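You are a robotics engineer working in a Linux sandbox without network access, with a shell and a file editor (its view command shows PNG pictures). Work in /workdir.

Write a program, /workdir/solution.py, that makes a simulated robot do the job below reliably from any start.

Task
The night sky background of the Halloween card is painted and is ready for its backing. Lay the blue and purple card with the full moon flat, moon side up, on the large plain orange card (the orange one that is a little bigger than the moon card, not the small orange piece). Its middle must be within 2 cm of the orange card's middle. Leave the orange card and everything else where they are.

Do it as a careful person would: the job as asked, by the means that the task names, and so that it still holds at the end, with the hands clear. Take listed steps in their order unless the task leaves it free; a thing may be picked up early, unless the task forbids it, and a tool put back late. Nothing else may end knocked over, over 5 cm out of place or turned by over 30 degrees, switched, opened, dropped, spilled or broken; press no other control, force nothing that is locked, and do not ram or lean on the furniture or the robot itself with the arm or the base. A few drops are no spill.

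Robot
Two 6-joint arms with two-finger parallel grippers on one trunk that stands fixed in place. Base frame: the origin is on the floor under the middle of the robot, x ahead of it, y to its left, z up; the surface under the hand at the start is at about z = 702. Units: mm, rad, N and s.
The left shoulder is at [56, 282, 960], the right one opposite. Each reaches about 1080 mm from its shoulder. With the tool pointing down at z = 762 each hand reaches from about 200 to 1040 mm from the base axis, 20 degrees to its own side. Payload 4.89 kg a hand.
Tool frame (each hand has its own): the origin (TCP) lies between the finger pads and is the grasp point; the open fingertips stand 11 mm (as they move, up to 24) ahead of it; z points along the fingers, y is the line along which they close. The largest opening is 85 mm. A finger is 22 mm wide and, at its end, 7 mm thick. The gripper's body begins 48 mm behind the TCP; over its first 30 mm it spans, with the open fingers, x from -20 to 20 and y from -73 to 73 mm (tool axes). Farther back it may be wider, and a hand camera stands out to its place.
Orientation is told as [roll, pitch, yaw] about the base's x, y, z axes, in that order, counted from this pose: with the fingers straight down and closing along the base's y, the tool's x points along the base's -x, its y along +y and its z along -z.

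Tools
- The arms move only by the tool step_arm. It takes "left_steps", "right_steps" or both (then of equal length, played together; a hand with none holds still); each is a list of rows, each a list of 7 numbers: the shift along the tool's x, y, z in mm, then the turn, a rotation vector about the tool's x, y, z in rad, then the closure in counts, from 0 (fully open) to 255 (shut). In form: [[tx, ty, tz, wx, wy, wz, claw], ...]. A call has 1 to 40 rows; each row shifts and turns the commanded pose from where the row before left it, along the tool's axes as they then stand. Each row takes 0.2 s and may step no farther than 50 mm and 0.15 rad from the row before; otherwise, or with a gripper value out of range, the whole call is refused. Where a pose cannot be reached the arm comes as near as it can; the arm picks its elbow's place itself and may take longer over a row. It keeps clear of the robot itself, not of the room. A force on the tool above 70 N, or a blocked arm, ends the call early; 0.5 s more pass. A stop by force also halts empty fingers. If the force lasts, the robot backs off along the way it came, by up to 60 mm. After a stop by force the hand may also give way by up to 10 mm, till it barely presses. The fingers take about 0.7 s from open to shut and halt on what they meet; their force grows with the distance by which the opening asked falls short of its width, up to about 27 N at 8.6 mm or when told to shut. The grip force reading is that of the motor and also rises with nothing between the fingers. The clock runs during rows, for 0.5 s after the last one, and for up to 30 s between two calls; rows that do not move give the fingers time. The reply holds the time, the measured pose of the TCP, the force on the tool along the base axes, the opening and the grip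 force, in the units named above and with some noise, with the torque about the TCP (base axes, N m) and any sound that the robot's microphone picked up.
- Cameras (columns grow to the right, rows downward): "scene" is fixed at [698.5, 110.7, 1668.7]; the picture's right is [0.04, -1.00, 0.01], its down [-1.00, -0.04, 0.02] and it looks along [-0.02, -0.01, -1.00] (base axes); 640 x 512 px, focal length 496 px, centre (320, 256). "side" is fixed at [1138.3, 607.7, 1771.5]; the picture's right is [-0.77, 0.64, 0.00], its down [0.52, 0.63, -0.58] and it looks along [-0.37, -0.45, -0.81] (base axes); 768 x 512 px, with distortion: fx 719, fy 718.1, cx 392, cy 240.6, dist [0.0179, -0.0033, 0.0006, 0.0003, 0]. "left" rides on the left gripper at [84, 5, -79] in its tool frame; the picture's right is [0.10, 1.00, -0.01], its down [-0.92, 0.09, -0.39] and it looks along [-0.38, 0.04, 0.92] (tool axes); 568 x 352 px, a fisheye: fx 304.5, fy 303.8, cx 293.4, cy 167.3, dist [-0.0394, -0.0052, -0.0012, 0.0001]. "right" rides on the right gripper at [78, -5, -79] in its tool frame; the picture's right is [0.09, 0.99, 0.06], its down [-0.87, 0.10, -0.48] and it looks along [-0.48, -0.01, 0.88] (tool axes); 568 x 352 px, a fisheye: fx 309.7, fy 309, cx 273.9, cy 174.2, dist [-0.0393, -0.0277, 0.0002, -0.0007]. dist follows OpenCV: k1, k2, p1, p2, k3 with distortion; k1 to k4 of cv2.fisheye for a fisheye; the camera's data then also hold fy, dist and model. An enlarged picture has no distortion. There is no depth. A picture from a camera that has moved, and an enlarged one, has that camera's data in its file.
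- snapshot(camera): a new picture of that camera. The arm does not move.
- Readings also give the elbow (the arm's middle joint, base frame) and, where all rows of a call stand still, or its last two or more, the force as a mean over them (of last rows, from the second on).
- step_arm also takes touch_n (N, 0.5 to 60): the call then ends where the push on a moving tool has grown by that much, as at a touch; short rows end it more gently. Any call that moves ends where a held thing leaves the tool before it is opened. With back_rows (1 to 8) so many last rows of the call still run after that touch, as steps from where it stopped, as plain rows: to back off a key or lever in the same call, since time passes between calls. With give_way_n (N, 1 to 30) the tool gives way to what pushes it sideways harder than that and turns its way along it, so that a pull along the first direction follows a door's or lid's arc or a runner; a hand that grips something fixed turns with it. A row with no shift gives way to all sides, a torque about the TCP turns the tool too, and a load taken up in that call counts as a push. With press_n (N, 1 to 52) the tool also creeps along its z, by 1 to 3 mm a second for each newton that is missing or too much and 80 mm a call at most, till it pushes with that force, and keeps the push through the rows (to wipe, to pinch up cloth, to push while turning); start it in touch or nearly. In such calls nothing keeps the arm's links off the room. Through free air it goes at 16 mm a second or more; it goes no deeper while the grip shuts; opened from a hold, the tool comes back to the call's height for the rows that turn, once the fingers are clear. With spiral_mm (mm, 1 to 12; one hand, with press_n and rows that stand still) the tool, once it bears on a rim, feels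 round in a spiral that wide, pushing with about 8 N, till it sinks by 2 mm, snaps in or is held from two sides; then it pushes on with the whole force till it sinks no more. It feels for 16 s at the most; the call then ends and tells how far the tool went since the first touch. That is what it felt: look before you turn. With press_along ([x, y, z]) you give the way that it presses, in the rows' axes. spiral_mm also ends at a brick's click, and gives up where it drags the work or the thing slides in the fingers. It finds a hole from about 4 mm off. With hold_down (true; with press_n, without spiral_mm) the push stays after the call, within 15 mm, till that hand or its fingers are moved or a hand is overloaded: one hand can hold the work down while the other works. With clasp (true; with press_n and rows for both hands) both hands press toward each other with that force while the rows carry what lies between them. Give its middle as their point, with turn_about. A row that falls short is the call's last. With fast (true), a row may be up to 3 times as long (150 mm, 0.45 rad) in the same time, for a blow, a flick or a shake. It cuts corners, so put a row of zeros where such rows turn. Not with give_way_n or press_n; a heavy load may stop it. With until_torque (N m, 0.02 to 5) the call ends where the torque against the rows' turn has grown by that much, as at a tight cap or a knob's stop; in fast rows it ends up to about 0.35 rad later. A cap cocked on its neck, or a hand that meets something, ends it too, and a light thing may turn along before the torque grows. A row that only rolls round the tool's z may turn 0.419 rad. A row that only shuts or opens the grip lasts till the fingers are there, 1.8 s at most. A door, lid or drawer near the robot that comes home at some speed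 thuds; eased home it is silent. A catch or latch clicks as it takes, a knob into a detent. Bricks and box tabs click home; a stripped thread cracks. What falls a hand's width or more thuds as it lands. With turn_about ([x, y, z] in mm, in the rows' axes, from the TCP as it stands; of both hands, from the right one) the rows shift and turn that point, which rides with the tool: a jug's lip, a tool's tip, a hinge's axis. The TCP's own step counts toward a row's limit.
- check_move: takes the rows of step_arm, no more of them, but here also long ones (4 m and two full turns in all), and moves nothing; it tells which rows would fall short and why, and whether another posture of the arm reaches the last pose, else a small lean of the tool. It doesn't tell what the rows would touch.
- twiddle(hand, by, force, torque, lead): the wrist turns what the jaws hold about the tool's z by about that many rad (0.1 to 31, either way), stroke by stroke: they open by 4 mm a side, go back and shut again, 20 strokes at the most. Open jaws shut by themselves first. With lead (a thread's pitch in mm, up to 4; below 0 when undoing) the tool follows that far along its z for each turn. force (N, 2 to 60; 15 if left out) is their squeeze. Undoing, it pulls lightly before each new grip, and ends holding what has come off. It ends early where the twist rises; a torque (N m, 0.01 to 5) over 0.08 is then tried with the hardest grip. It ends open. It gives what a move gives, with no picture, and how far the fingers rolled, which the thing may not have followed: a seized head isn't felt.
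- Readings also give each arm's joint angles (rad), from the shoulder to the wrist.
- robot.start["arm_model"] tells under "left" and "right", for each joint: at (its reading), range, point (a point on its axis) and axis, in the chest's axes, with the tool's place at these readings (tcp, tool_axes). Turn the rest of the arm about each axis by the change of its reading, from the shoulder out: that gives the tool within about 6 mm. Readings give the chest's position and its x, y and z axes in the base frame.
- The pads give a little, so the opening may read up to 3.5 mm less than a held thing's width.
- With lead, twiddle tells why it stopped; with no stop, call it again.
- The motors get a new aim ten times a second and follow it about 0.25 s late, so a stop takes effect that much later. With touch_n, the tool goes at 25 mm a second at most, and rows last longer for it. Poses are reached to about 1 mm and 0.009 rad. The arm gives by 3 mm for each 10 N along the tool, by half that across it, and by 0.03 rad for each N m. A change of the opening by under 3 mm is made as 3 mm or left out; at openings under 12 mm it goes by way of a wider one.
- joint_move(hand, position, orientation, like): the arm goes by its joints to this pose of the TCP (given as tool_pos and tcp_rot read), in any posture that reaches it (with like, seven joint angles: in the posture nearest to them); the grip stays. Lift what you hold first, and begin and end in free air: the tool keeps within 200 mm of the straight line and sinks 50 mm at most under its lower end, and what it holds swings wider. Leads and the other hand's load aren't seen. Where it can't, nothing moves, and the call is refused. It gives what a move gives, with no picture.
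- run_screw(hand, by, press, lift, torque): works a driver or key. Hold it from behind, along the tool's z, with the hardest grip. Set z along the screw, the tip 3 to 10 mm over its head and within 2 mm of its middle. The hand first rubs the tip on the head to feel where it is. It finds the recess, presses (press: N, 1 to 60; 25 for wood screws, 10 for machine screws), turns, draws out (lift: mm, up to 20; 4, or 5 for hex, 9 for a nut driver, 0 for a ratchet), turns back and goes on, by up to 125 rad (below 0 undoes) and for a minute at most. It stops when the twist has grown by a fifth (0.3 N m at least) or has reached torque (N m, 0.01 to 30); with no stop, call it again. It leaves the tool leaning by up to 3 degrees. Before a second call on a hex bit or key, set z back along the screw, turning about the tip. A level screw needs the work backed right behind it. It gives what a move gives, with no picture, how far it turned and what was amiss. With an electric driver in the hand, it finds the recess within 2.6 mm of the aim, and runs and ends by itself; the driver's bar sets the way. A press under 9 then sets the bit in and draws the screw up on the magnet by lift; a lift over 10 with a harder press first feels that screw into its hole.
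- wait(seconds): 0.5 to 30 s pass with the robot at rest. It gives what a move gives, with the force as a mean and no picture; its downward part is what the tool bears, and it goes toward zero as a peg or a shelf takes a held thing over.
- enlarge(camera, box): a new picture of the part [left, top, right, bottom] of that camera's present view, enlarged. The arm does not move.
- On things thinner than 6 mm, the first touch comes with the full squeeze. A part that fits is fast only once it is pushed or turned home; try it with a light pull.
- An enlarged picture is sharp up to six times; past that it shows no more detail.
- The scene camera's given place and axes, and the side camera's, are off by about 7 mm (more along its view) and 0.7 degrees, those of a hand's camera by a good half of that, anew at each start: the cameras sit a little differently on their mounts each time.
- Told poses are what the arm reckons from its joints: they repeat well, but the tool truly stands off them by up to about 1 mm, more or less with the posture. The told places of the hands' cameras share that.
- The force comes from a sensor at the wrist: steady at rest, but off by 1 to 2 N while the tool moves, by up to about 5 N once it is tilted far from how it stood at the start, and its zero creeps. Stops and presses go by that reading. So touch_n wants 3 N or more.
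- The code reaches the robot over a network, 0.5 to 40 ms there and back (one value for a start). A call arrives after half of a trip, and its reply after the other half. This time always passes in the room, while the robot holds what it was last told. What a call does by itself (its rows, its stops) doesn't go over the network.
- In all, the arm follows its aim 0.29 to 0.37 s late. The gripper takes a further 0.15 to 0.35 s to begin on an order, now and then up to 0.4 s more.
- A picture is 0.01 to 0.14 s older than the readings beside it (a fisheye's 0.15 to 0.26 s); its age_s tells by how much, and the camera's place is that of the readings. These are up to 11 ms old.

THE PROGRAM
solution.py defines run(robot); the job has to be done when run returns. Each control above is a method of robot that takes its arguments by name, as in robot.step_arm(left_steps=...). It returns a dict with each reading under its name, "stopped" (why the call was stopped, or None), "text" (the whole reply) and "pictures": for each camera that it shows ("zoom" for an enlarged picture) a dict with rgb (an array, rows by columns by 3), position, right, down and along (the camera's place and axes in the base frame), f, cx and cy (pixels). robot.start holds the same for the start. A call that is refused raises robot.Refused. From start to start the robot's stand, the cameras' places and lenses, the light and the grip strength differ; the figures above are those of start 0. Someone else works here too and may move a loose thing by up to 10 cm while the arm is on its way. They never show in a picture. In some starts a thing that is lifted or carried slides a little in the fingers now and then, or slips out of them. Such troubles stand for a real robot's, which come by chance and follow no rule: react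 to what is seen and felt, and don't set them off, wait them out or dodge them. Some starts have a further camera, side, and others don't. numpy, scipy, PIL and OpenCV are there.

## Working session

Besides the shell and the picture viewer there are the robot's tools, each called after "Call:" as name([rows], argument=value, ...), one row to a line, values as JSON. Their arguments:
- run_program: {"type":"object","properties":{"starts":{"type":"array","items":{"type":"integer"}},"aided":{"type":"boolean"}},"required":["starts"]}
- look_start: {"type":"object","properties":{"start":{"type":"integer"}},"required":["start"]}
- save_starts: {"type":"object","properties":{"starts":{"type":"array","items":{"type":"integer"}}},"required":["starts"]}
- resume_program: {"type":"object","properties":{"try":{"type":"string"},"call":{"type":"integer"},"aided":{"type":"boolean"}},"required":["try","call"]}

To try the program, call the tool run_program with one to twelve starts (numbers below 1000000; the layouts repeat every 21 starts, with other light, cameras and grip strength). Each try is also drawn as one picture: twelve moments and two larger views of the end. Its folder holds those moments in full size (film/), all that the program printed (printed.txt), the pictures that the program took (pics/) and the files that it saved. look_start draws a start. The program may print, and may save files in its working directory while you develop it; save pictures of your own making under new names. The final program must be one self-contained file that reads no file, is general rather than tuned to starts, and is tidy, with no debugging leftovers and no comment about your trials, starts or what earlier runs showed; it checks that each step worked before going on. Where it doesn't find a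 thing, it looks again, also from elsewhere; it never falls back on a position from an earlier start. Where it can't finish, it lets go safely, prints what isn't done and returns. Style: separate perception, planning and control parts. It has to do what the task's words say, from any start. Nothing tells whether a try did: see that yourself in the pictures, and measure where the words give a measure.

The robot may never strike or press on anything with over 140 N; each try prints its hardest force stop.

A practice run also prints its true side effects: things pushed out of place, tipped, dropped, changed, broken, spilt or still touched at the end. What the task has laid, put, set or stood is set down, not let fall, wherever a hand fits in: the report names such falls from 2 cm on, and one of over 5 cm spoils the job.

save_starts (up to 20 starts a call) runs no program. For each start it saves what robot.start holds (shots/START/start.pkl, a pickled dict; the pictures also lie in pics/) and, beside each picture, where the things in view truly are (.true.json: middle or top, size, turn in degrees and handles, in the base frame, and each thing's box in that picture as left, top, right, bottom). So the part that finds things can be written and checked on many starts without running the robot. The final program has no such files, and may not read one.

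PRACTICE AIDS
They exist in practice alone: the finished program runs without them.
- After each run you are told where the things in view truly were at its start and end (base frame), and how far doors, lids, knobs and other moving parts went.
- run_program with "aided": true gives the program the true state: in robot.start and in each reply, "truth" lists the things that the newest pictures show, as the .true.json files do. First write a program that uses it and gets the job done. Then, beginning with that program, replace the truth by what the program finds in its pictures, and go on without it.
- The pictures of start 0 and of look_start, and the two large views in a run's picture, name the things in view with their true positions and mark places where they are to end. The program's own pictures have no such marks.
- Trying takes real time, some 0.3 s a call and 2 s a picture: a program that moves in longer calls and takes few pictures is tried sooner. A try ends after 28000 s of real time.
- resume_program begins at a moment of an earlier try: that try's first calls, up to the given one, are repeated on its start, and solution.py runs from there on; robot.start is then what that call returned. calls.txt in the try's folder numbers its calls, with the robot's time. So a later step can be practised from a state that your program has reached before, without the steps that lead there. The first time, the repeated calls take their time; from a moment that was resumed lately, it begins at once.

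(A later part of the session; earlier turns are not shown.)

Call:
run_program(starts=[0,12,15,2,10,7], aided=true)

```text
start 0: the program ran to its end; ended at 201 s after 107 calls; force stops 0; side effects: none; picture: runs/015_start0/film.png
truly, at the start (base frame, mm): night sky card middle [956.0, 228.0, 708.0], turned 150.0 degrees; orange backing card middle [640.0, -33.0, 702.0], turned -97.0 degrees; black cardstock strip middle [842.0, -263.0, 702.0], its own corners [[827.0, -211.0, 702.0], [837.0, -316.0, 702.0], [859.0, -314.0, 702.0], [844.0, -210.0, 702.0]], 100% lying open; black cardstock sheet middle [876.0, -260.0, 702.0], its own corners [[844.0, -210.0, 702.0], [859.0, -314.0, 702.0], [904.0, -310.0, 702.0], [894.0, -205.0, 702.0]], 100% lying open; purple ink pad lid middle [915.0, -113.0, 719.0], turned -61.0 degrees; glue tape runner middle [959.0, -289.0, 710.0], turned 31.0 degrees; purple ink pad middle [915.0, -113.0, 713.0], turned -61.0 degrees; punch ram middle [933.0, -439.0, 733.0], slid to -0.0 (shut 0.0, open 8.0); circle punch lever middle [946.0, -451.0, 753.0], turned to -0.0 degrees (shut 0.0, open 7.0); yellow card strip middle [872.0, -487.0, 702.0], turned -84.0 degrees; white card blank middle [843.0, 478.0, 702.0], turned -87.0 degrees; circle punch middle [946.0, -452.0, 731.0], turned -134.0 degrees; white pencil middle [965.0, -85.0, 711.0], turned 138.0 degrees; silver card strip middle [875.0, -541.0, 702.0], turned -91.0 degrees; crossbones die middle [996.0, -52.0, 708.0], turned -87.0 degrees; black card blank middle [918.0, 489.0, 702.0], turned -88.0 degrees
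truly, at the end (base frame, mm): night sky card middle [640.0, -31.0, 702.0], turned 84.0 degrees; orange backing card middle [643.0, -32.0, 702.0], turned -96.0 degrees; yellow card strip middle [872.0, -487.0, 702.0], turned -84.0 degrees; purple ink pad lid middle [916.0, -112.0, 719.0], turned -61.0 degrees; black cardstock strip middle [842.0, -263.0, 702.0], its own corners [[827.0, -211.0, 702.0], [837.0, -316.0, 702.0], [859.0, -314.0, 702.0], [844.0, -210.0, 702.0]], 100% lying open; purple ink pad middle [916.0, -112.0, 713.0], turned -61.0 degrees; silver card strip middle [875.0, -541.0, 702.0], turned -91.0 degrees; punch ram middle [933.0, -439.0, 733.0], slid to -0.0 (shut 0.0, open 8.0); circle punch lever middle [946.0, -451.0, 753.0], turned to -0.0 degrees (shut 0.0, open 7.0); black cardstock sheet middle [876.0, -260.0, 702.0], its own corners [[844.0, -210.0, 702.0], [859.0, -314.0, 702.0], [904.0, -310.0, 702.0], [894.0, -205.0, 702.0]], 100% lying open; white pencil middle [966.0, -84.0, 711.0], turned 138.0 degrees; circle punch middle [946.0, -452.0, 731.0], turned -134.0 degrees; paper ghost middle [973.0, -5.0, 708.0], turned -87.0 degrees; glue tape runner middle [959.0, -289.0, 710.0], turned 31.0 degrees; crossbones die middle [997.0, -51.0, 708.0], turned -87.0 degrees; paper pumpkin middle [992.0, 38.0, 708.0], turned -87.0 degrees
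truly, parts that move: punch ram slides from 0 (shut) to 8 (open) mm: -0 at the start, -0 to -0 on the way, -0 at the end; circle punch lever turns from 0 (shut) to 7 (open) degrees: -0 at the start, -0 to -0 on the way, -0 at the end
Trouble: the right hand did not get through: out of reach
Done: the moon card lies on the orange card, 3 mm from its middle.

start 12: the program ran to its end; ended at 182 s after 94 calls; force stops 0; side effects: none; picture: runs/015_start12/film.png
truly, at the start (base frame, mm): night sky card middle [924.0, 145.0, 768.0], turned -46.0 degrees; orange backing card middle [637.0, -123.0, 762.0], turned -93.0 degrees; white card blank middle [798.0, 385.0, 762.0], turned -75.0 degrees; black cardstock strip middle [842.0, -344.0, 762.0], its own corners [[824.0, -295.0, 762.0], [840.0, -396.0, 762.0], [861.0, -393.0, 762.0], [840.0, -292.0, 762.0]], 100% lying open; black card blank middle [865.0, 397.0, 762.0], turned -109.0 degrees; black cardstock sheet middle [875.0, -339.0, 762.0], its own corners [[840.0, -292.0, 762.0], [861.0, -393.0, 762.0], [905.0, -386.0, 762.0], [889.0, -284.0, 762.0]], 100% lying open; circle punch lever middle [895.0, -436.0, 816.0], turned to -0.0 degrees (shut 0.0, open 7.0); punch ram middle [878.0, -439.0, 795.0], slid to -0.0 (shut 0.0, open 9.0); purple ink pad lid middle [904.0, -193.0, 782.0], turned -58.0 degrees; purple ink pad middle [904.0, -193.0, 775.0], turned -58.0 degrees; orange card blank middle [937.0, 398.0, 762.0], turned -75.0 degrees; circle punch middle [896.0, -436.0, 793.0], turned -79.0 degrees; clear cutting plate middle [914.0, 546.0, 801.0], turned -84.0 degrees; white pencil middle [951.0, -163.0, 771.0], turned 141.0 degrees; die cutting machine crank middle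 [800.0, 647.0, 884.0], turned to -0.0 degrees (shut 0.0, open 360.0); glue tape runner middle [989.0, -340.0, 770.0], turned 66.0 degrees
truly, at the end (base frame, mm): night sky card middle [631.0, -124.0, 762.0], turned -93.0 degrees; orange backing card middle [637.0, -123.0, 762.0], turned -93.0 degrees; punch ram middle [878.0, -439.0, 795.0], slid to -0.0 (shut 0.0, open 9.0); circle punch lever middle [895.0, -436.0, 816.0], turned to -0.0 degrees (shut 0.0, open 7.0); purple ink pad lid middle [906.0, -193.0, 782.0], turned -58.0 degrees; purple ink pad middle [906.0, -193.0, 775.0], turned -58.0 degrees; yellow card strip middle [883.0, -561.0, 762.0], turned -81.0 degrees; black cardstock strip middle [842.0, -344.0, 762.0], its own corners [[824.0, -295.0, 762.0], [840.0, -396.0, 762.0], [861.0, -393.0, 762.0], [840.0, -292.0, 762.0]], 100% lying open; circle punch middle [896.0, -436.0, 793.0], turned -79.0 degrees; silver card strip middle [889.0, -614.0, 762.0], turned -88.0 degrees; black cardstock sheet middle [875.0, -339.0, 762.0], its own corners [[840.0, -292.0, 762.0], [861.0, -393.0, 762.0], [905.0, -386.0, 762.0], [889.0, -284.0, 762.0]], 100% lying open; white pencil middle [954.0, -163.0, 771.0], turned 142.0 degrees; paper ghost middle [955.0, -85.0, 768.0], turned -84.0 degrees; paper pumpkin middle [972.0, -42.0, 768.0], turned -84.0 degrees; crossbones die middle [982.0, -128.0, 768.0], turned -84.0 degrees; fine paint brush middle [979.0, -13.0, 771.0], turned 38.0 degrees
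truly, parts that move: circle punch lever turns from 0 (shut) to 7 (open) degrees: -0 at the start, -0 to -0 on the way, -0 at the end; punch ram slides from 0 (shut) to 9 (open) mm: -0 at the start, -0 to -0 on the way, -0 at the end; die cutting machine crank turns from 0 (shut) to 360 (open) degrees: -0 at the start, -0 to -0 on the way, -0 at the end
Done: the moon card lies on the orange card, 6 mm from its middle.

start 15: the program ran to its end; ended at 174 s after 95 calls; force stops 0; side effects: none; picture: runs/015_start15/film.png
truly, at the start (base frame, mm): night sky card middle [895.0, 8.0, 721.0], turned -63.0 degrees; orange backing card middle [561.0, -197.0, 715.0], turned -77.0 degrees; black cardstock strip middle [722.0, -468.0, 715.0], its own corners [[713.0, -416.0, 715.0], [710.0, -521.0, 715.0], [732.0, -521.0, 715.0], [729.0, -416.0, 715.0]], 100% lying open; black cardstock sheet middle [756.0, -469.0, 715.0], its own corners [[729.0, -416.0, 715.0], [732.0, -521.0, 715.0], [777.0, -522.0, 715.0], [780.0, -417.0, 715.0]], 100% lying open; purple ink pad lid middle [812.0, -328.0, 735.0], turned -68.0 degrees; purple ink pad middle [812.0, -328.0, 727.0], turned -68.0 degrees; punch ram middle [802.0, -614.0, 746.0], slid to -0.0 (shut 0.0, open 8.0); circle punch lever middle [818.0, -623.0, 767.0], turned to -0.0 degrees (shut 0.0, open 7.0); glue tape runner middle [868.0, -498.0, 723.0], turned 94.0 degrees; white pencil middle [865.0, -307.0, 724.0], turned 131.0 degrees; circle punch middle [819.0, -623.0, 745.0], turned -120.0 degrees; yellow card strip middle [724.0, -694.0, 715.0], turned -91.0 degrees; crossbones die middle [899.0, -278.0, 721.0], turned -94.0 degrees; white card blank middle [810.0, 272.0, 715.0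], turned -102.0 degrees; paper ghost middle [881.0, -229.0, 721.0], turned -94.0 degrees; fence die middle [942.0, -324.0, 721.0], turned -94.0 degrees
truly, at the end (base frame, mm): night sky card middle [555.0, -199.0, 715.0], turned -77.0 degrees; orange backing card middle [561.0, -197.0, 715.0], turned -77.0 degrees; black cardstock strip middle [722.0, -468.0, 715.0], its own corners [[713.0, -416.0, 715.0], [710.0, -521.0, 715.0], [732.0, -521.0, 715.0], [729.0, -416.0, 715.0]], 100% lying open; yellow card strip middle [724.0, -694.0, 715.0], turned -91.0 degrees; punch ram middle [802.0, -614.0, 746.0], slid to -0.0 (shut 0.0, open 8.0); circle punch lever middle [818.0, -623.0, 767.0], turned to -0.0 degrees (shut 0.0, open 7.0); black cardstock sheet middle [756.0, -469.0, 715.0], its own corners [[729.0, -416.0, 715.0], [732.0, -521.0, 715.0], [777.0, -522.0, 715.0], [780.0, -417.0, 715.0]], 100% lying open; silver card strip middle [720.0, -748.0, 715.0], turned -98.0 degrees; purple ink pad lid middle [812.0, -328.0, 735.0], turned -68.0 degrees; purple ink pad middle [812.0, -328.0, 727.0], turned -68.0 degrees; circle punch middle [819.0, -623.0, 745.0], turned -120.0 degrees; white pencil middle [865.0, -307.0, 724.0], turned 131.0 degrees; paper ghost middle [881.0, -229.0, 721.0], turned -94.0 degrees; glue tape runner middle [868.0, -498.0, 723.0], turned 94.0 degrees; paper pumpkin middle [905.0, -189.0, 721.0], turned -94.0 degrees; crossbones die middle [899.0, -278.0, 721.0], turned -94.0 degrees
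truly, parts that move: punch ram slides from 0 (shut) to 8 (open) mm: -0 at the start, -0 to -0 on the way, -0 at the end; circle punch lever turns from 0 (shut) to 7 (open) degrees: -0 at the start, -0 to -0 on the way, -0 at the end
Trouble: the right hand did not get through: out of reach
Done: the moon card lies on the orange card, 6 mm from its middle.

start 2: the program ran to its end; ended at 185 s after 105 calls; force stops 0; side effects: none; picture: runs/015_start2/film.png
truly, at the start (base frame, mm): night sky card middle [898.0, 81.0, 846.0], turned -27.0 degrees; orange backing card middle [527.0, -199.0, 840.0], turned -97.0 degrees; purple ink pad lid middle [839.0, -309.0, 860.0], turned -64.0 degrees; white card blank middle [780.0, 381.0, 840.0], turned -78.0 degrees; black cardstock strip middle [749.0, -477.0, 840.0], its own corners [[734.0, -418.0, 840.0], [740.0, -538.0, 840.0], [765.0, -536.0, 840.0], [753.0, -416.0, 840.0]], 100% lying open; purple ink pad middle [839.0, -309.0, 853.0], turned -64.0 degrees; black cardstock sheet middle [787.0, -475.0, 840.0], its own corners [[753.0, -416.0, 840.0], [765.0, -536.0, 840.0], [817.0, -534.0, 840.0], [811.0, -413.0, 840.0]], 100% lying open; black card blank middle [869.0, 375.0, 840.0], turned -85.0 degrees; white pencil middle [897.0, -280.0, 850.0], turned 136.0 degrees; paper ghost middle [909.0, -190.0, 846.0], turned -90.0 degrees; glue tape runner middle [875.0, -501.0, 849.0], turned 110.0 degrees; crossbones die middle [934.0, -243.0, 847.0], turned -90.0 degrees; bat die middle [952.0, -212.0, 847.0], turned -90.0 degrees; paper pumpkin middle [933.0, -141.0, 846.0], turned -90.0 degrees; orange card blank middle [953.0, 375.0, 840.0], turned -89.0 degrees
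truly, at the end (base frame, mm): night sky card middle [521.0, -198.0, 840.0], turned -96.0 degrees; orange backing card middle [527.0, -199.0, 840.0], turned -97.0 degrees; black cardstock strip middle [749.0, -477.0, 840.0], its own corners [[734.0, -418.0, 840.0], [740.0, -538.0, 840.0], [765.0, -536.0, 840.0], [753.0, -416.0, 840.0]], 100% lying open; black cardstock sheet middle [787.0, -475.0, 840.0], its own corners [[753.0, -416.0, 840.0], [765.0, -536.0, 840.0], [817.0, -534.0, 840.0], [811.0, -413.0, 840.0]], 100% lying open; yellow card strip middle [772.0, -734.0, 840.0], turned -87.0 degrees; purple ink pad lid middle [839.0, -309.0, 860.0], turned -64.0 degrees; purple ink pad middle [839.0, -309.0, 853.0], turned -64.0 degrees; punch ram middle [852.0, -670.0, 876.0], slid to -0.0 (shut 0.0, open 9.0); circle punch lever middle [870.0, -680.0, 900.0], turned to -0.0 degrees (shut 0.0, open 7.0); silver card strip middle [772.0, -797.0, 840.0], turned -94.0 degrees; glue tape runner middle [875.0, -501.0, 849.0], turned 110.0 degrees; circle punch middle [871.0, -681.0, 874.0], turned -121.0 degrees; white pencil middle [897.0, -280.0, 850.0], turned 136.0 degrees; paper ghost middle [909.0, -190.0, 846.0], turned -90.0 degrees
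truly, parts that move: punch ram slides from 0 (shut) to 9 (open) mm: -0 at the start, -0 to -0 on the way, -0 at the end; circle punch lever turns from 0 (shut) to 7 (open) degrees: -0 at the start, -0 to -0 on the way, -0 at the end
Trouble: the right hand did not get through: out of reach
Done: the moon card lies on the orange card, 6 mm from its middle.

start 10: the program ran to its end; ended at 191 s after 97 calls; force stops 0; side effects: none; picture: runs/015_start10/film.png
truly, at the start (base frame, mm): night sky card middle [1051.0, 275.0, 820.0], turned -41.0 degrees; orange backing card middle [695.0, -29.0, 813.0], turned -87.0 degrees; white card blank middle [911.0, 555.0, 813.0], turned -87.0 degrees
truly, at the end (base frame, mm): night sky card middle [694.0, -31.0, 814.0], turned -87.0 degrees; orange backing card middle [697.0, -29.0, 813.0], turned -87.0 degrees; punch ram middle [976.0, -475.0, 848.0], slid to -0.0 (shut 0.0, open 9.0); circle punch lever middle [996.0, -474.0, 871.0], turned to -0.0 degrees (shut 0.0, open 7.0); black cardstock strip middle [946.0, -292.0, 813.0], its own corners [[926.0, -234.0, 813.0], [942.0, -353.0, 813.0], [967.0, -350.0, 813.0], [945.0, -232.0, 813.0]], 100% lying open; purple ink pad lid middle [1022.0, -117.0, 835.0], turned -59.0 degrees; black cardstock sheet middle [984.0, -287.0, 813.0], its own corners [[945.0, -231.0, 813.0], [968.0, -350.0, 813.0], [1019.0, -343.0, 813.0], [1002.0, -224.0, 813.0]], 100% lying open; circle punch middle [997.0, -474.0, 846.0], turned -87.0 degrees; purple ink pad middle [1022.0, -117.0, 827.0], turned -59.0 degrees; yellow card strip middle [990.0, -546.0, 813.0], turned -82.0 degrees; silver card strip middle [995.0, -608.0, 813.0], turned -89.0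 degrees; white pencil middle [1078.0, -84.0, 823.0], turned 140.0 degrees; paper ghost middle [1082.0, 7.0, 820.0], turned -85.0 degrees
truly, parts that move: punch ram slides from 0 (shut) to 9 (open) mm: -0 at the start, -0 to -0 on the way, -0 at the end; circle punch lever turns from 0 (shut) to 7 (open) degrees: -0 at the start, -0 to -0 on the way, -0 at the end
Trouble: the right hand did not get through: out of reach
Done: the moon card lies on the orange card, 3 mm from its middle.

start 7: the program ran to its end; ended at 176 s after 96 calls; force stops 0; side effects: none; picture: runs/015_start7/film.png
truly, at the start (base frame, mm): night sky card middle [862.0, 269.0, 794.0], turned -37.0 degrees; orange backing card middle [581.0, 5.0, 788.0], turned -88.0 degrees; white card blank middle [741.0, 508.0, 788.0], turned -71.0 degrees; black card blank middle [806.0, 516.0, 788.0], turned -76.0 degrees; black cardstock strip middle [786.0, -228.0, 788.0], its own corners [[767.0, -178.0, 788.0], [784.0, -281.0, 788.0], [806.0, -277.0, 788.0], [784.0, -176.0, 788.0]], 100% lying open; purple ink pad lid middle [847.0, -75.0, 809.0], turned -58.0 degrees; black cardstock sheet middle [819.0, -222.0, 788.0], its own corners [[784.0, -176.0, 788.0], [806.0, -277.0, 788.0], [850.0, -270.0, 788.0], [833.0, -167.0, 788.0]], 100% lying open; purple ink pad middle [847.0, -75.0, 801.0], turned -58.0 degrees; orange card blank middle [869.0, 520.0, 788.0], turned -78.0 degrees; white pencil middle [894.0, -45.0, 797.0], turned 142.0 degrees; glass craft board middle [895.0, 159.0, 791.0], turned -84.0 degrees; clear cutting plate middle [849.0, 668.0, 829.0], turned -84.0 degrees; die cutting machine crank middle [733.0, 768.0, 915.0], turned to -0.0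 degrees (shut 0.0, open 360.0); paper ghost middle [896.0, 33.0, 794.0], turned -84.0 degrees
truly, at the end (base frame, mm): night sky card middle [578.0, 4.0, 788.0], turned -88.0 degrees; orange backing card middle [581.0, 5.0, 788.0], turned -88.0 degrees; purple ink pad lid middle [847.0, -75.0, 809.0], turned -58.0 degrees; purple ink pad middle [847.0, -75.0, 801.0], turned -58.0 degrees; black cardstock strip middle [786.0, -228.0, 788.0], its own corners [[767.0, -178.0, 788.0], [784.0, -281.0, 788.0], [806.0, -277.0, 788.0], [784.0, -176.0, 788.0]], 100% lying open; yellow card strip middle [830.0, -446.0, 788.0], turned -81.0 degrees; black cardstock sheet middle [819.0, -222.0, 788.0], its own corners [[784.0, -176.0, 788.0], [806.0, -277.0, 788.0], [850.0, -270.0, 788.0], [833.0, -167.0, 788.0]], 100% lying open; silver card strip middle [836.0, -499.0, 788.0], turned -88.0 degrees; punch ram middle [898.0, -369.0, 822.0], slid to -0.0 (shut 0.0, open 9.0); circle punch lever middle [913.0, -379.0, 845.0], turned to -0.0 degrees (shut 0.0, open 7.0); white pencil middle [895.0, -45.0, 797.0], turned 142.0 degrees; paper ghost middle [896.0, 33.0, 794.0], turned -83.0 degrees; paper pumpkin middle [912.0, 77.0, 794.0], turned -84.0 degrees; crossbones die middle [923.0, -10.0, 794.0], turned -84.0 degrees; fine paint brush middle [919.0, 106.0, 797.0], turned 39.0 degrees; glass craft board middle [895.0, 159.0, 791.0], turned -83.0 degrees
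truly, parts that move: die cutting machine crank turns from 0 (shut) to 360 (open) degrees: -0 at the start, -0 to -0 on the way, -0 at the end; punch ram slides from 0 (shut) to 9 (open) mm: -0 at the start, -0 to -0 on the way, -0 at the end; circle punch lever turns from 0 (shut) to 7 (open) degrees: -0 at the start, -0 to -0 on the way, -0 at the end
Done: the moon card lies on the orange card, 3 mm from its middle.
```

```bash
cd /workdir; ls; ls runs | tail -20; cd dev; cat build.sh sum.sh; wc -l *.py; grep -B6 -A3 Trouble ../runs/015_*/log.txt | cut -c1-260 | head -120
```

```text
dev
pics
runs
shots
solution.py
start0
009_start2
009_start20
009_start3
010_start0
011_start0
011_start11
011_start12
011_start20
012_start0
012_start11
012_start12
012_start20
013_start12
014_start20
015_start0
015_start10
015_start12
015_start15
015_start2
015_start7
#!/bin/bash
cd /workdir/dev; cat p0_head.py p1_perc.py p2_plan.py p3_ctrl.py "$@" > ../solution.py; python3 -c "import sys; sys.path.insert(0,'/workdir'); sys.dont_write_bytecode=True; import solution"; wc -l ../solution.py
#!/usr/bin/env python3
import sys,glob,re
for d in sorted(glob.glob('/workdir/runs/'+sys.argv[1]+'*')):
    print('==',d.split('/')[-1]); step=''
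    for l in open(d+'/log.txt'):
        l=re.sub(r'\s+',' ',l.strip()).replace('[ ','[').replace(' ]',']')
        if l.startswith('Step'): step=l[6:].replace('the card ','').replace('the ','')[:18]
        elif l.startswith(('LOOK','WATCH','SURVEY')):
            l=re.sub(r'\.\d?(?!\d)','',l) if len(sys.argv)<3 else l
            print(' ',step if l[0]=='L' else l[0],re.sub(r'^\w+ M ','',l).split(' size')[0])
        elif l.startswith(('Done','Not','Trouble')): print(' ',l[:200] if l[0]!='D' else l[-25:])
        elif re.search('held|block|fall short|above|exceed',l): print('   !',l.split(' ')[0],l[-60:] if 'short' not in l else l[14:130])
   28 common.py
   50 dbg.py
   24 e1.py
   29 e2.py
   95 e3.py
   28 e4.py
   33 exph.py
   46 lib0.py
   14 mont.py
  146 p0_head.py
  313 p1_perc.py
  351 p2_plan.py
  450 p3_ctrl.py
   13 t1.py
   10 t2.py
   17 t3.py
   17 t4.py
   12 t5.py
   12 x1.py
   32 x2.py
   23 x3.py
   17 x4.py
   13 x5.py
 1773 total
../runs/015_start0/log.txt-   40 71.9s l {'press': 5.0} p[727.6, 154.0, 723.8] F[2.7, -0.1, 5.5] o56.4 q4 1.744 RF19.0  M[709, 153, 702] y38 t0 [702, 702] O[640, -33] y-7 gh[973, -5] 
../runs/015_start0/log.txt-   41 73.0s l  p[727.4, 153.9, 751.5] F[0.1, -0.4, -0.5] o56.4 q4 1.747 RF18.6  M[709, 153, 702] y38 t0 [702, 702] O[640, -33] y-7 gh[973, -5] 
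../runs/015_start0/log.txt-   42 75.8s l  p[701.8, 153.8, 871.9] F[0.5, -0.1, -0.4] o85.2 q4 1.487 RF19.1  M[709, 153, 702] y38 t0 [702, 702] O[640, -33] y-7 gh[973, -5] 
../runs/015_start0/log.txt-   43 snapshot left  M[709, 153, 702] y38 t0 [702, 702] O[640, -33] y-7 gh[973, -5]
../runs/015_start0/log.txt-  LOOK M [709.4 153. ] y37.5 err[0.4 0. ] -0 O [0.3 0.9] -0 mat -117.6 2.6 gap 23 dev [-12.7  -0.3] -1
../runs/015_start0/log.txt-   44 77.6s r  p[836.1, -68.8, 755.3] F[0.1, 0.6, 0.0] o56.4 q4 0.874 RF0.0  M[709, 153, 702] y38 t0 [702, 702] O[640, -33] y-7 gh[973, -5] 
../runs/015_start0/log.txt:Trouble: the right hand did not get through: out of reach
../runs/015_start0/log.txt-   45 78.7s r  p[836.3, -68.8, 795.5] F[-0.2, 0.1, -0.5] o56.4 q4 0.857 RF-0.5  M[709, 153, 702] y38 t0 [702, 702] O[640, -33] y-7 gh[973, -5] 
../runs/015_start0/log.txt-   46 81.7s r  p[639.7, -411.3, 933.8] F[0.7, 0.1, 0.2] o56.4 q4 1.789 RF0.2  M[709, 153, 702] y38 t0 [702, 702] O[640, -33] y-7 gh[973, -5] 
../runs/015_start0/log.txt-   47 84.0s l  p[689.4, 153.2, 872.3] F[0.5, 0.2, -0.2] o85.2 q4 1.529 RF-0.3  M[709, 153, 702] y38 t0 [702, 702] O[640, -33] y-7 gh[973, -5] 
--
../runs/015_start10/log.txt-   48 88.2s l {'press': 5.0} p[799.0, 174.7, 835.8] F[1.9, 0.1, 3.3] o56.5 q4 1.539 RF19.1  M[797, 174, 813] y40 t0 [813, 814] O[695, -29] y3 gh[1082, 7] 
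../runs/015_start10/log.txt-   49 89.3s l  p[797.4, 173.7, 863.0] F[-1.0, -1.1, -1.5] o56.2 q4 1.531 RF19.4  M[797, 174, 813] y40 t0 [813, 814] O[695, -29] y3 gh[1082, 7] 
../runs/015_start10/log.txt-   50 91.4s l  p[771.7, 174.3, 984.2] F[0.2, -0.1, -0.4] o85.3 q4 1.112 RF19.3  M[797, 174, 813] y40 t0 [813, 814] O[695, -29] y3 gh[1082, 7] 
../runs/015_start10/log.txt-   51 snapshot left  M[797, 174, 813] y40 t0 [813, 814] O[695, -29] y3 gh[1082, 7]
../runs/015_start10/log.txt-  LOOK M [797. 174.] y39.4 err[0. 0.] -1 O [-0.2  0.2] 0 mat -198.3 4.6 gap 1 dev [5.9 1. ] -1
../runs/015_start10/log.txt-   52 92.7s r  p[930.5, -44.2, 869.6] F[0.2, -1.0, -0.4] o56.5 q4 0.508 RF-0.4  M[797, 174, 813] y40 t0 [813, 814] O[695, -29] y3 gh[1082, 7] 
../runs/015_start10/log.txt:Trouble: the right hand did not get through: out of reach
../runs/015_start10/log.txt-   53 93.8s r  p[930.2, -44.1, 908.8] F[0.4, -2.0, -0.7] o56.5 q4 0.438 RF-0.7  M[797, 174, 813] y40 t0 [813, 814] O[695, -29] y3 gh[1082, 7] 
../runs/015_start10/log.txt-   54 97.8s r  p[694.7, -408.3, 1044.5] F[-0.6, -0.3, 0.8] o56.5 q4 1.438 RF0.8  M[797, 174, 813] y40 t0 [813, 814] O[695, -29] y3 gh[1082, 7] 
../runs/015_start10/log.txt-   55 100.3s l  p[777.3, 173.7, 983.0] F[-0.4, 0.2, -0.4] o85.3 q4 1.086 RF0.8  M[797, 174, 813] y40 t0 [813, 814] O[695, -29] y3 gh[1082, 7] 
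--
../runs/015_start15/log.txt-   40 68.0s l {'press': 5.0} p[661.5, -14.0, 737.8] F[0.0, 1.0, 0.8] o56.4 q4 1.648 RF19.2  M[660, -14, 715] y32 t0 [715, 715] O[561, -197] y13 gh[881, -229] 
../runs/015_start15/log.txt-   41 69.0s l  p[661.8, -12.8, 768.4] F[-0.1, 0.6, 0.1] o56.4 q4 1.653 RF18.8  M[660, -14, 715] y32 t0 [715, 715] O[561, -197] y13 gh[881, -229] 
../runs/015_start15/log.txt-   42 71.9s l  p[634.6, -13.8, 884.7] F[-0.1, -0.5, 0.3] o85.2 q4 1.384 RF19.6  M[660, -14, 715] y32 t0 [715, 715] O[561, -197] y13 gh[881, -229] 
../runs/015_start15/log.txt-   43 snapshot left  M[660, -14, 715] y32 t0 [715, 715] O[561, -197] y13 gh[881, -229]
../runs/015_start15/log.txt-  LOOK M [660.  -14.2] y32.2 err[ 0.  -0.2] 0 O [0.4 0.1] 0 mat -52.8 -4.2 gap 2 dev [ 5.1 -1.3] 1
../runs/015_start15/log.txt-   44 73.0s r  p[740.0, -255.1, 770.2] F[0.8, -0.4, -0.6] o56.4 q4 1.531 RF-0.6  M[660, -14, 715] y32 t0 [715, 715] O[561, -197] y13 gh[881, -229] 
../runs/015_start15/log.txt:Trouble: the right hand did not get through: out of reach
../runs/015_start15/log.txt-   45 74.0s r  p[740.2, -254.7, 810.3] F[0.9, 0.0, -0.7] o56.4 q4 1.513 RF-0.7  M[660, -14, 715] y32 t0 [715, 715] O[561, -197] y13 gh[881, -229] 
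../runs/015_start15/log.txt-   46 76.8s r  p[562.1, -577.1, 946.4] F[0.6, 0.6, -0.5] o56.4 q4 1.925 RF-0.5  M[660, -14, 715] y32 t0 [715, 715] O[561, -197] y13 gh[881, -229] 
../runs/015_start15/log.txt-   47 79.0s l  p[640.5, -14.1, 884.6] F[-0.3, -0.3, 0.2] o85.2 q4 1.365 RF-0.2  M[660, -14, 715] y32 t0 [715, 715] O[561, -197] y13 gh[881, -229] 
--
../runs/015_start2/log.txt-   49 77.8s l {'press': 5.0} p[636.0, 2.2, 862.5] F[1.6, 0.4, 3.8] o56.4 q4 1.719 RF19.7  M[629, 3, 840] y41 t0 [840, 840] O[527, -199] y-7 gh[909, -190] 
../runs/015_start2/log.txt-   50 78.8s l  p[636.7, 2.0, 890.7] F[0.5, 0.8, 0.0] o56.4 q4 1.7 RF20.4  M[629, 3, 840] y41 t0 [840, 840] O[527, -199] y-7 gh[909, -190] 
../runs/015_start2/log.txt-   51 80.8s l  p[610.6, 2.3, 1010.3] F[-0.6, 0.2, 0.2] o85.2 q4 1.307 RF20.6  M[629, 3, 840] y41 t0 [840, 840] O[527, -199] y-7 gh[909, -190] 
../runs/015_start2/log.txt-   52 snapshot left  M[629, 3, 840] y41 t0 [840, 840] O[527, -199] y-7 gh[909, -190]
../runs/015_start2/log.txt-  LOOK M [628.9   2.5] y40.7 err[-0.1 -0.5] -0 O [-0.  -0.4] 0 mat -33.9 -0.0 gap 10 dev [-2.2  0.4] 0
../runs/015_start2/log.txt-   53 82.5s r  p[747.6, -235.0, 896.2] F[0.0, -0.1, -0.2] o56.0 q4 1.4 RF-0.2  M[629, 3, 840] y41 t0 [840, 840] O[527, -199] y-7 gh[909, -190] 
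../runs/015_start2/log.txt:Trouble: the right hand did not get through: out of reach
../runs/015_start2/log.txt-   54 83.5s r  p[747.2, -235.3, 936.1] F[-0.4, -0.1, -0.2] o56.0 q4 1.353 RF-0.2  M[629, 3, 840] y41 t0 [840, 840] O[527, -199] y-7 gh[909, -190] 
../runs/015_start2/log.txt-   55 86.3s r  p[526.0, -579.7, 1069.5] F[-0.5, 0.0, -0.1] o56.0 q4 1.785 RF-0.1  M[629, 3, 840] y41 t0 [840, 840] O[527, -199] y-7 gh[909, -190] 
../runs/015_start2/log.txt-   56 88.5s l  p[608.8, 2.8, 1011.0] F[-0.4, 0.4, 0.1] o85.2 q4 1.314 RF0.4  M[629, 3, 840] y41 t0 [840, 840] O[527, -199] y-7 gh[909, -190] 
```

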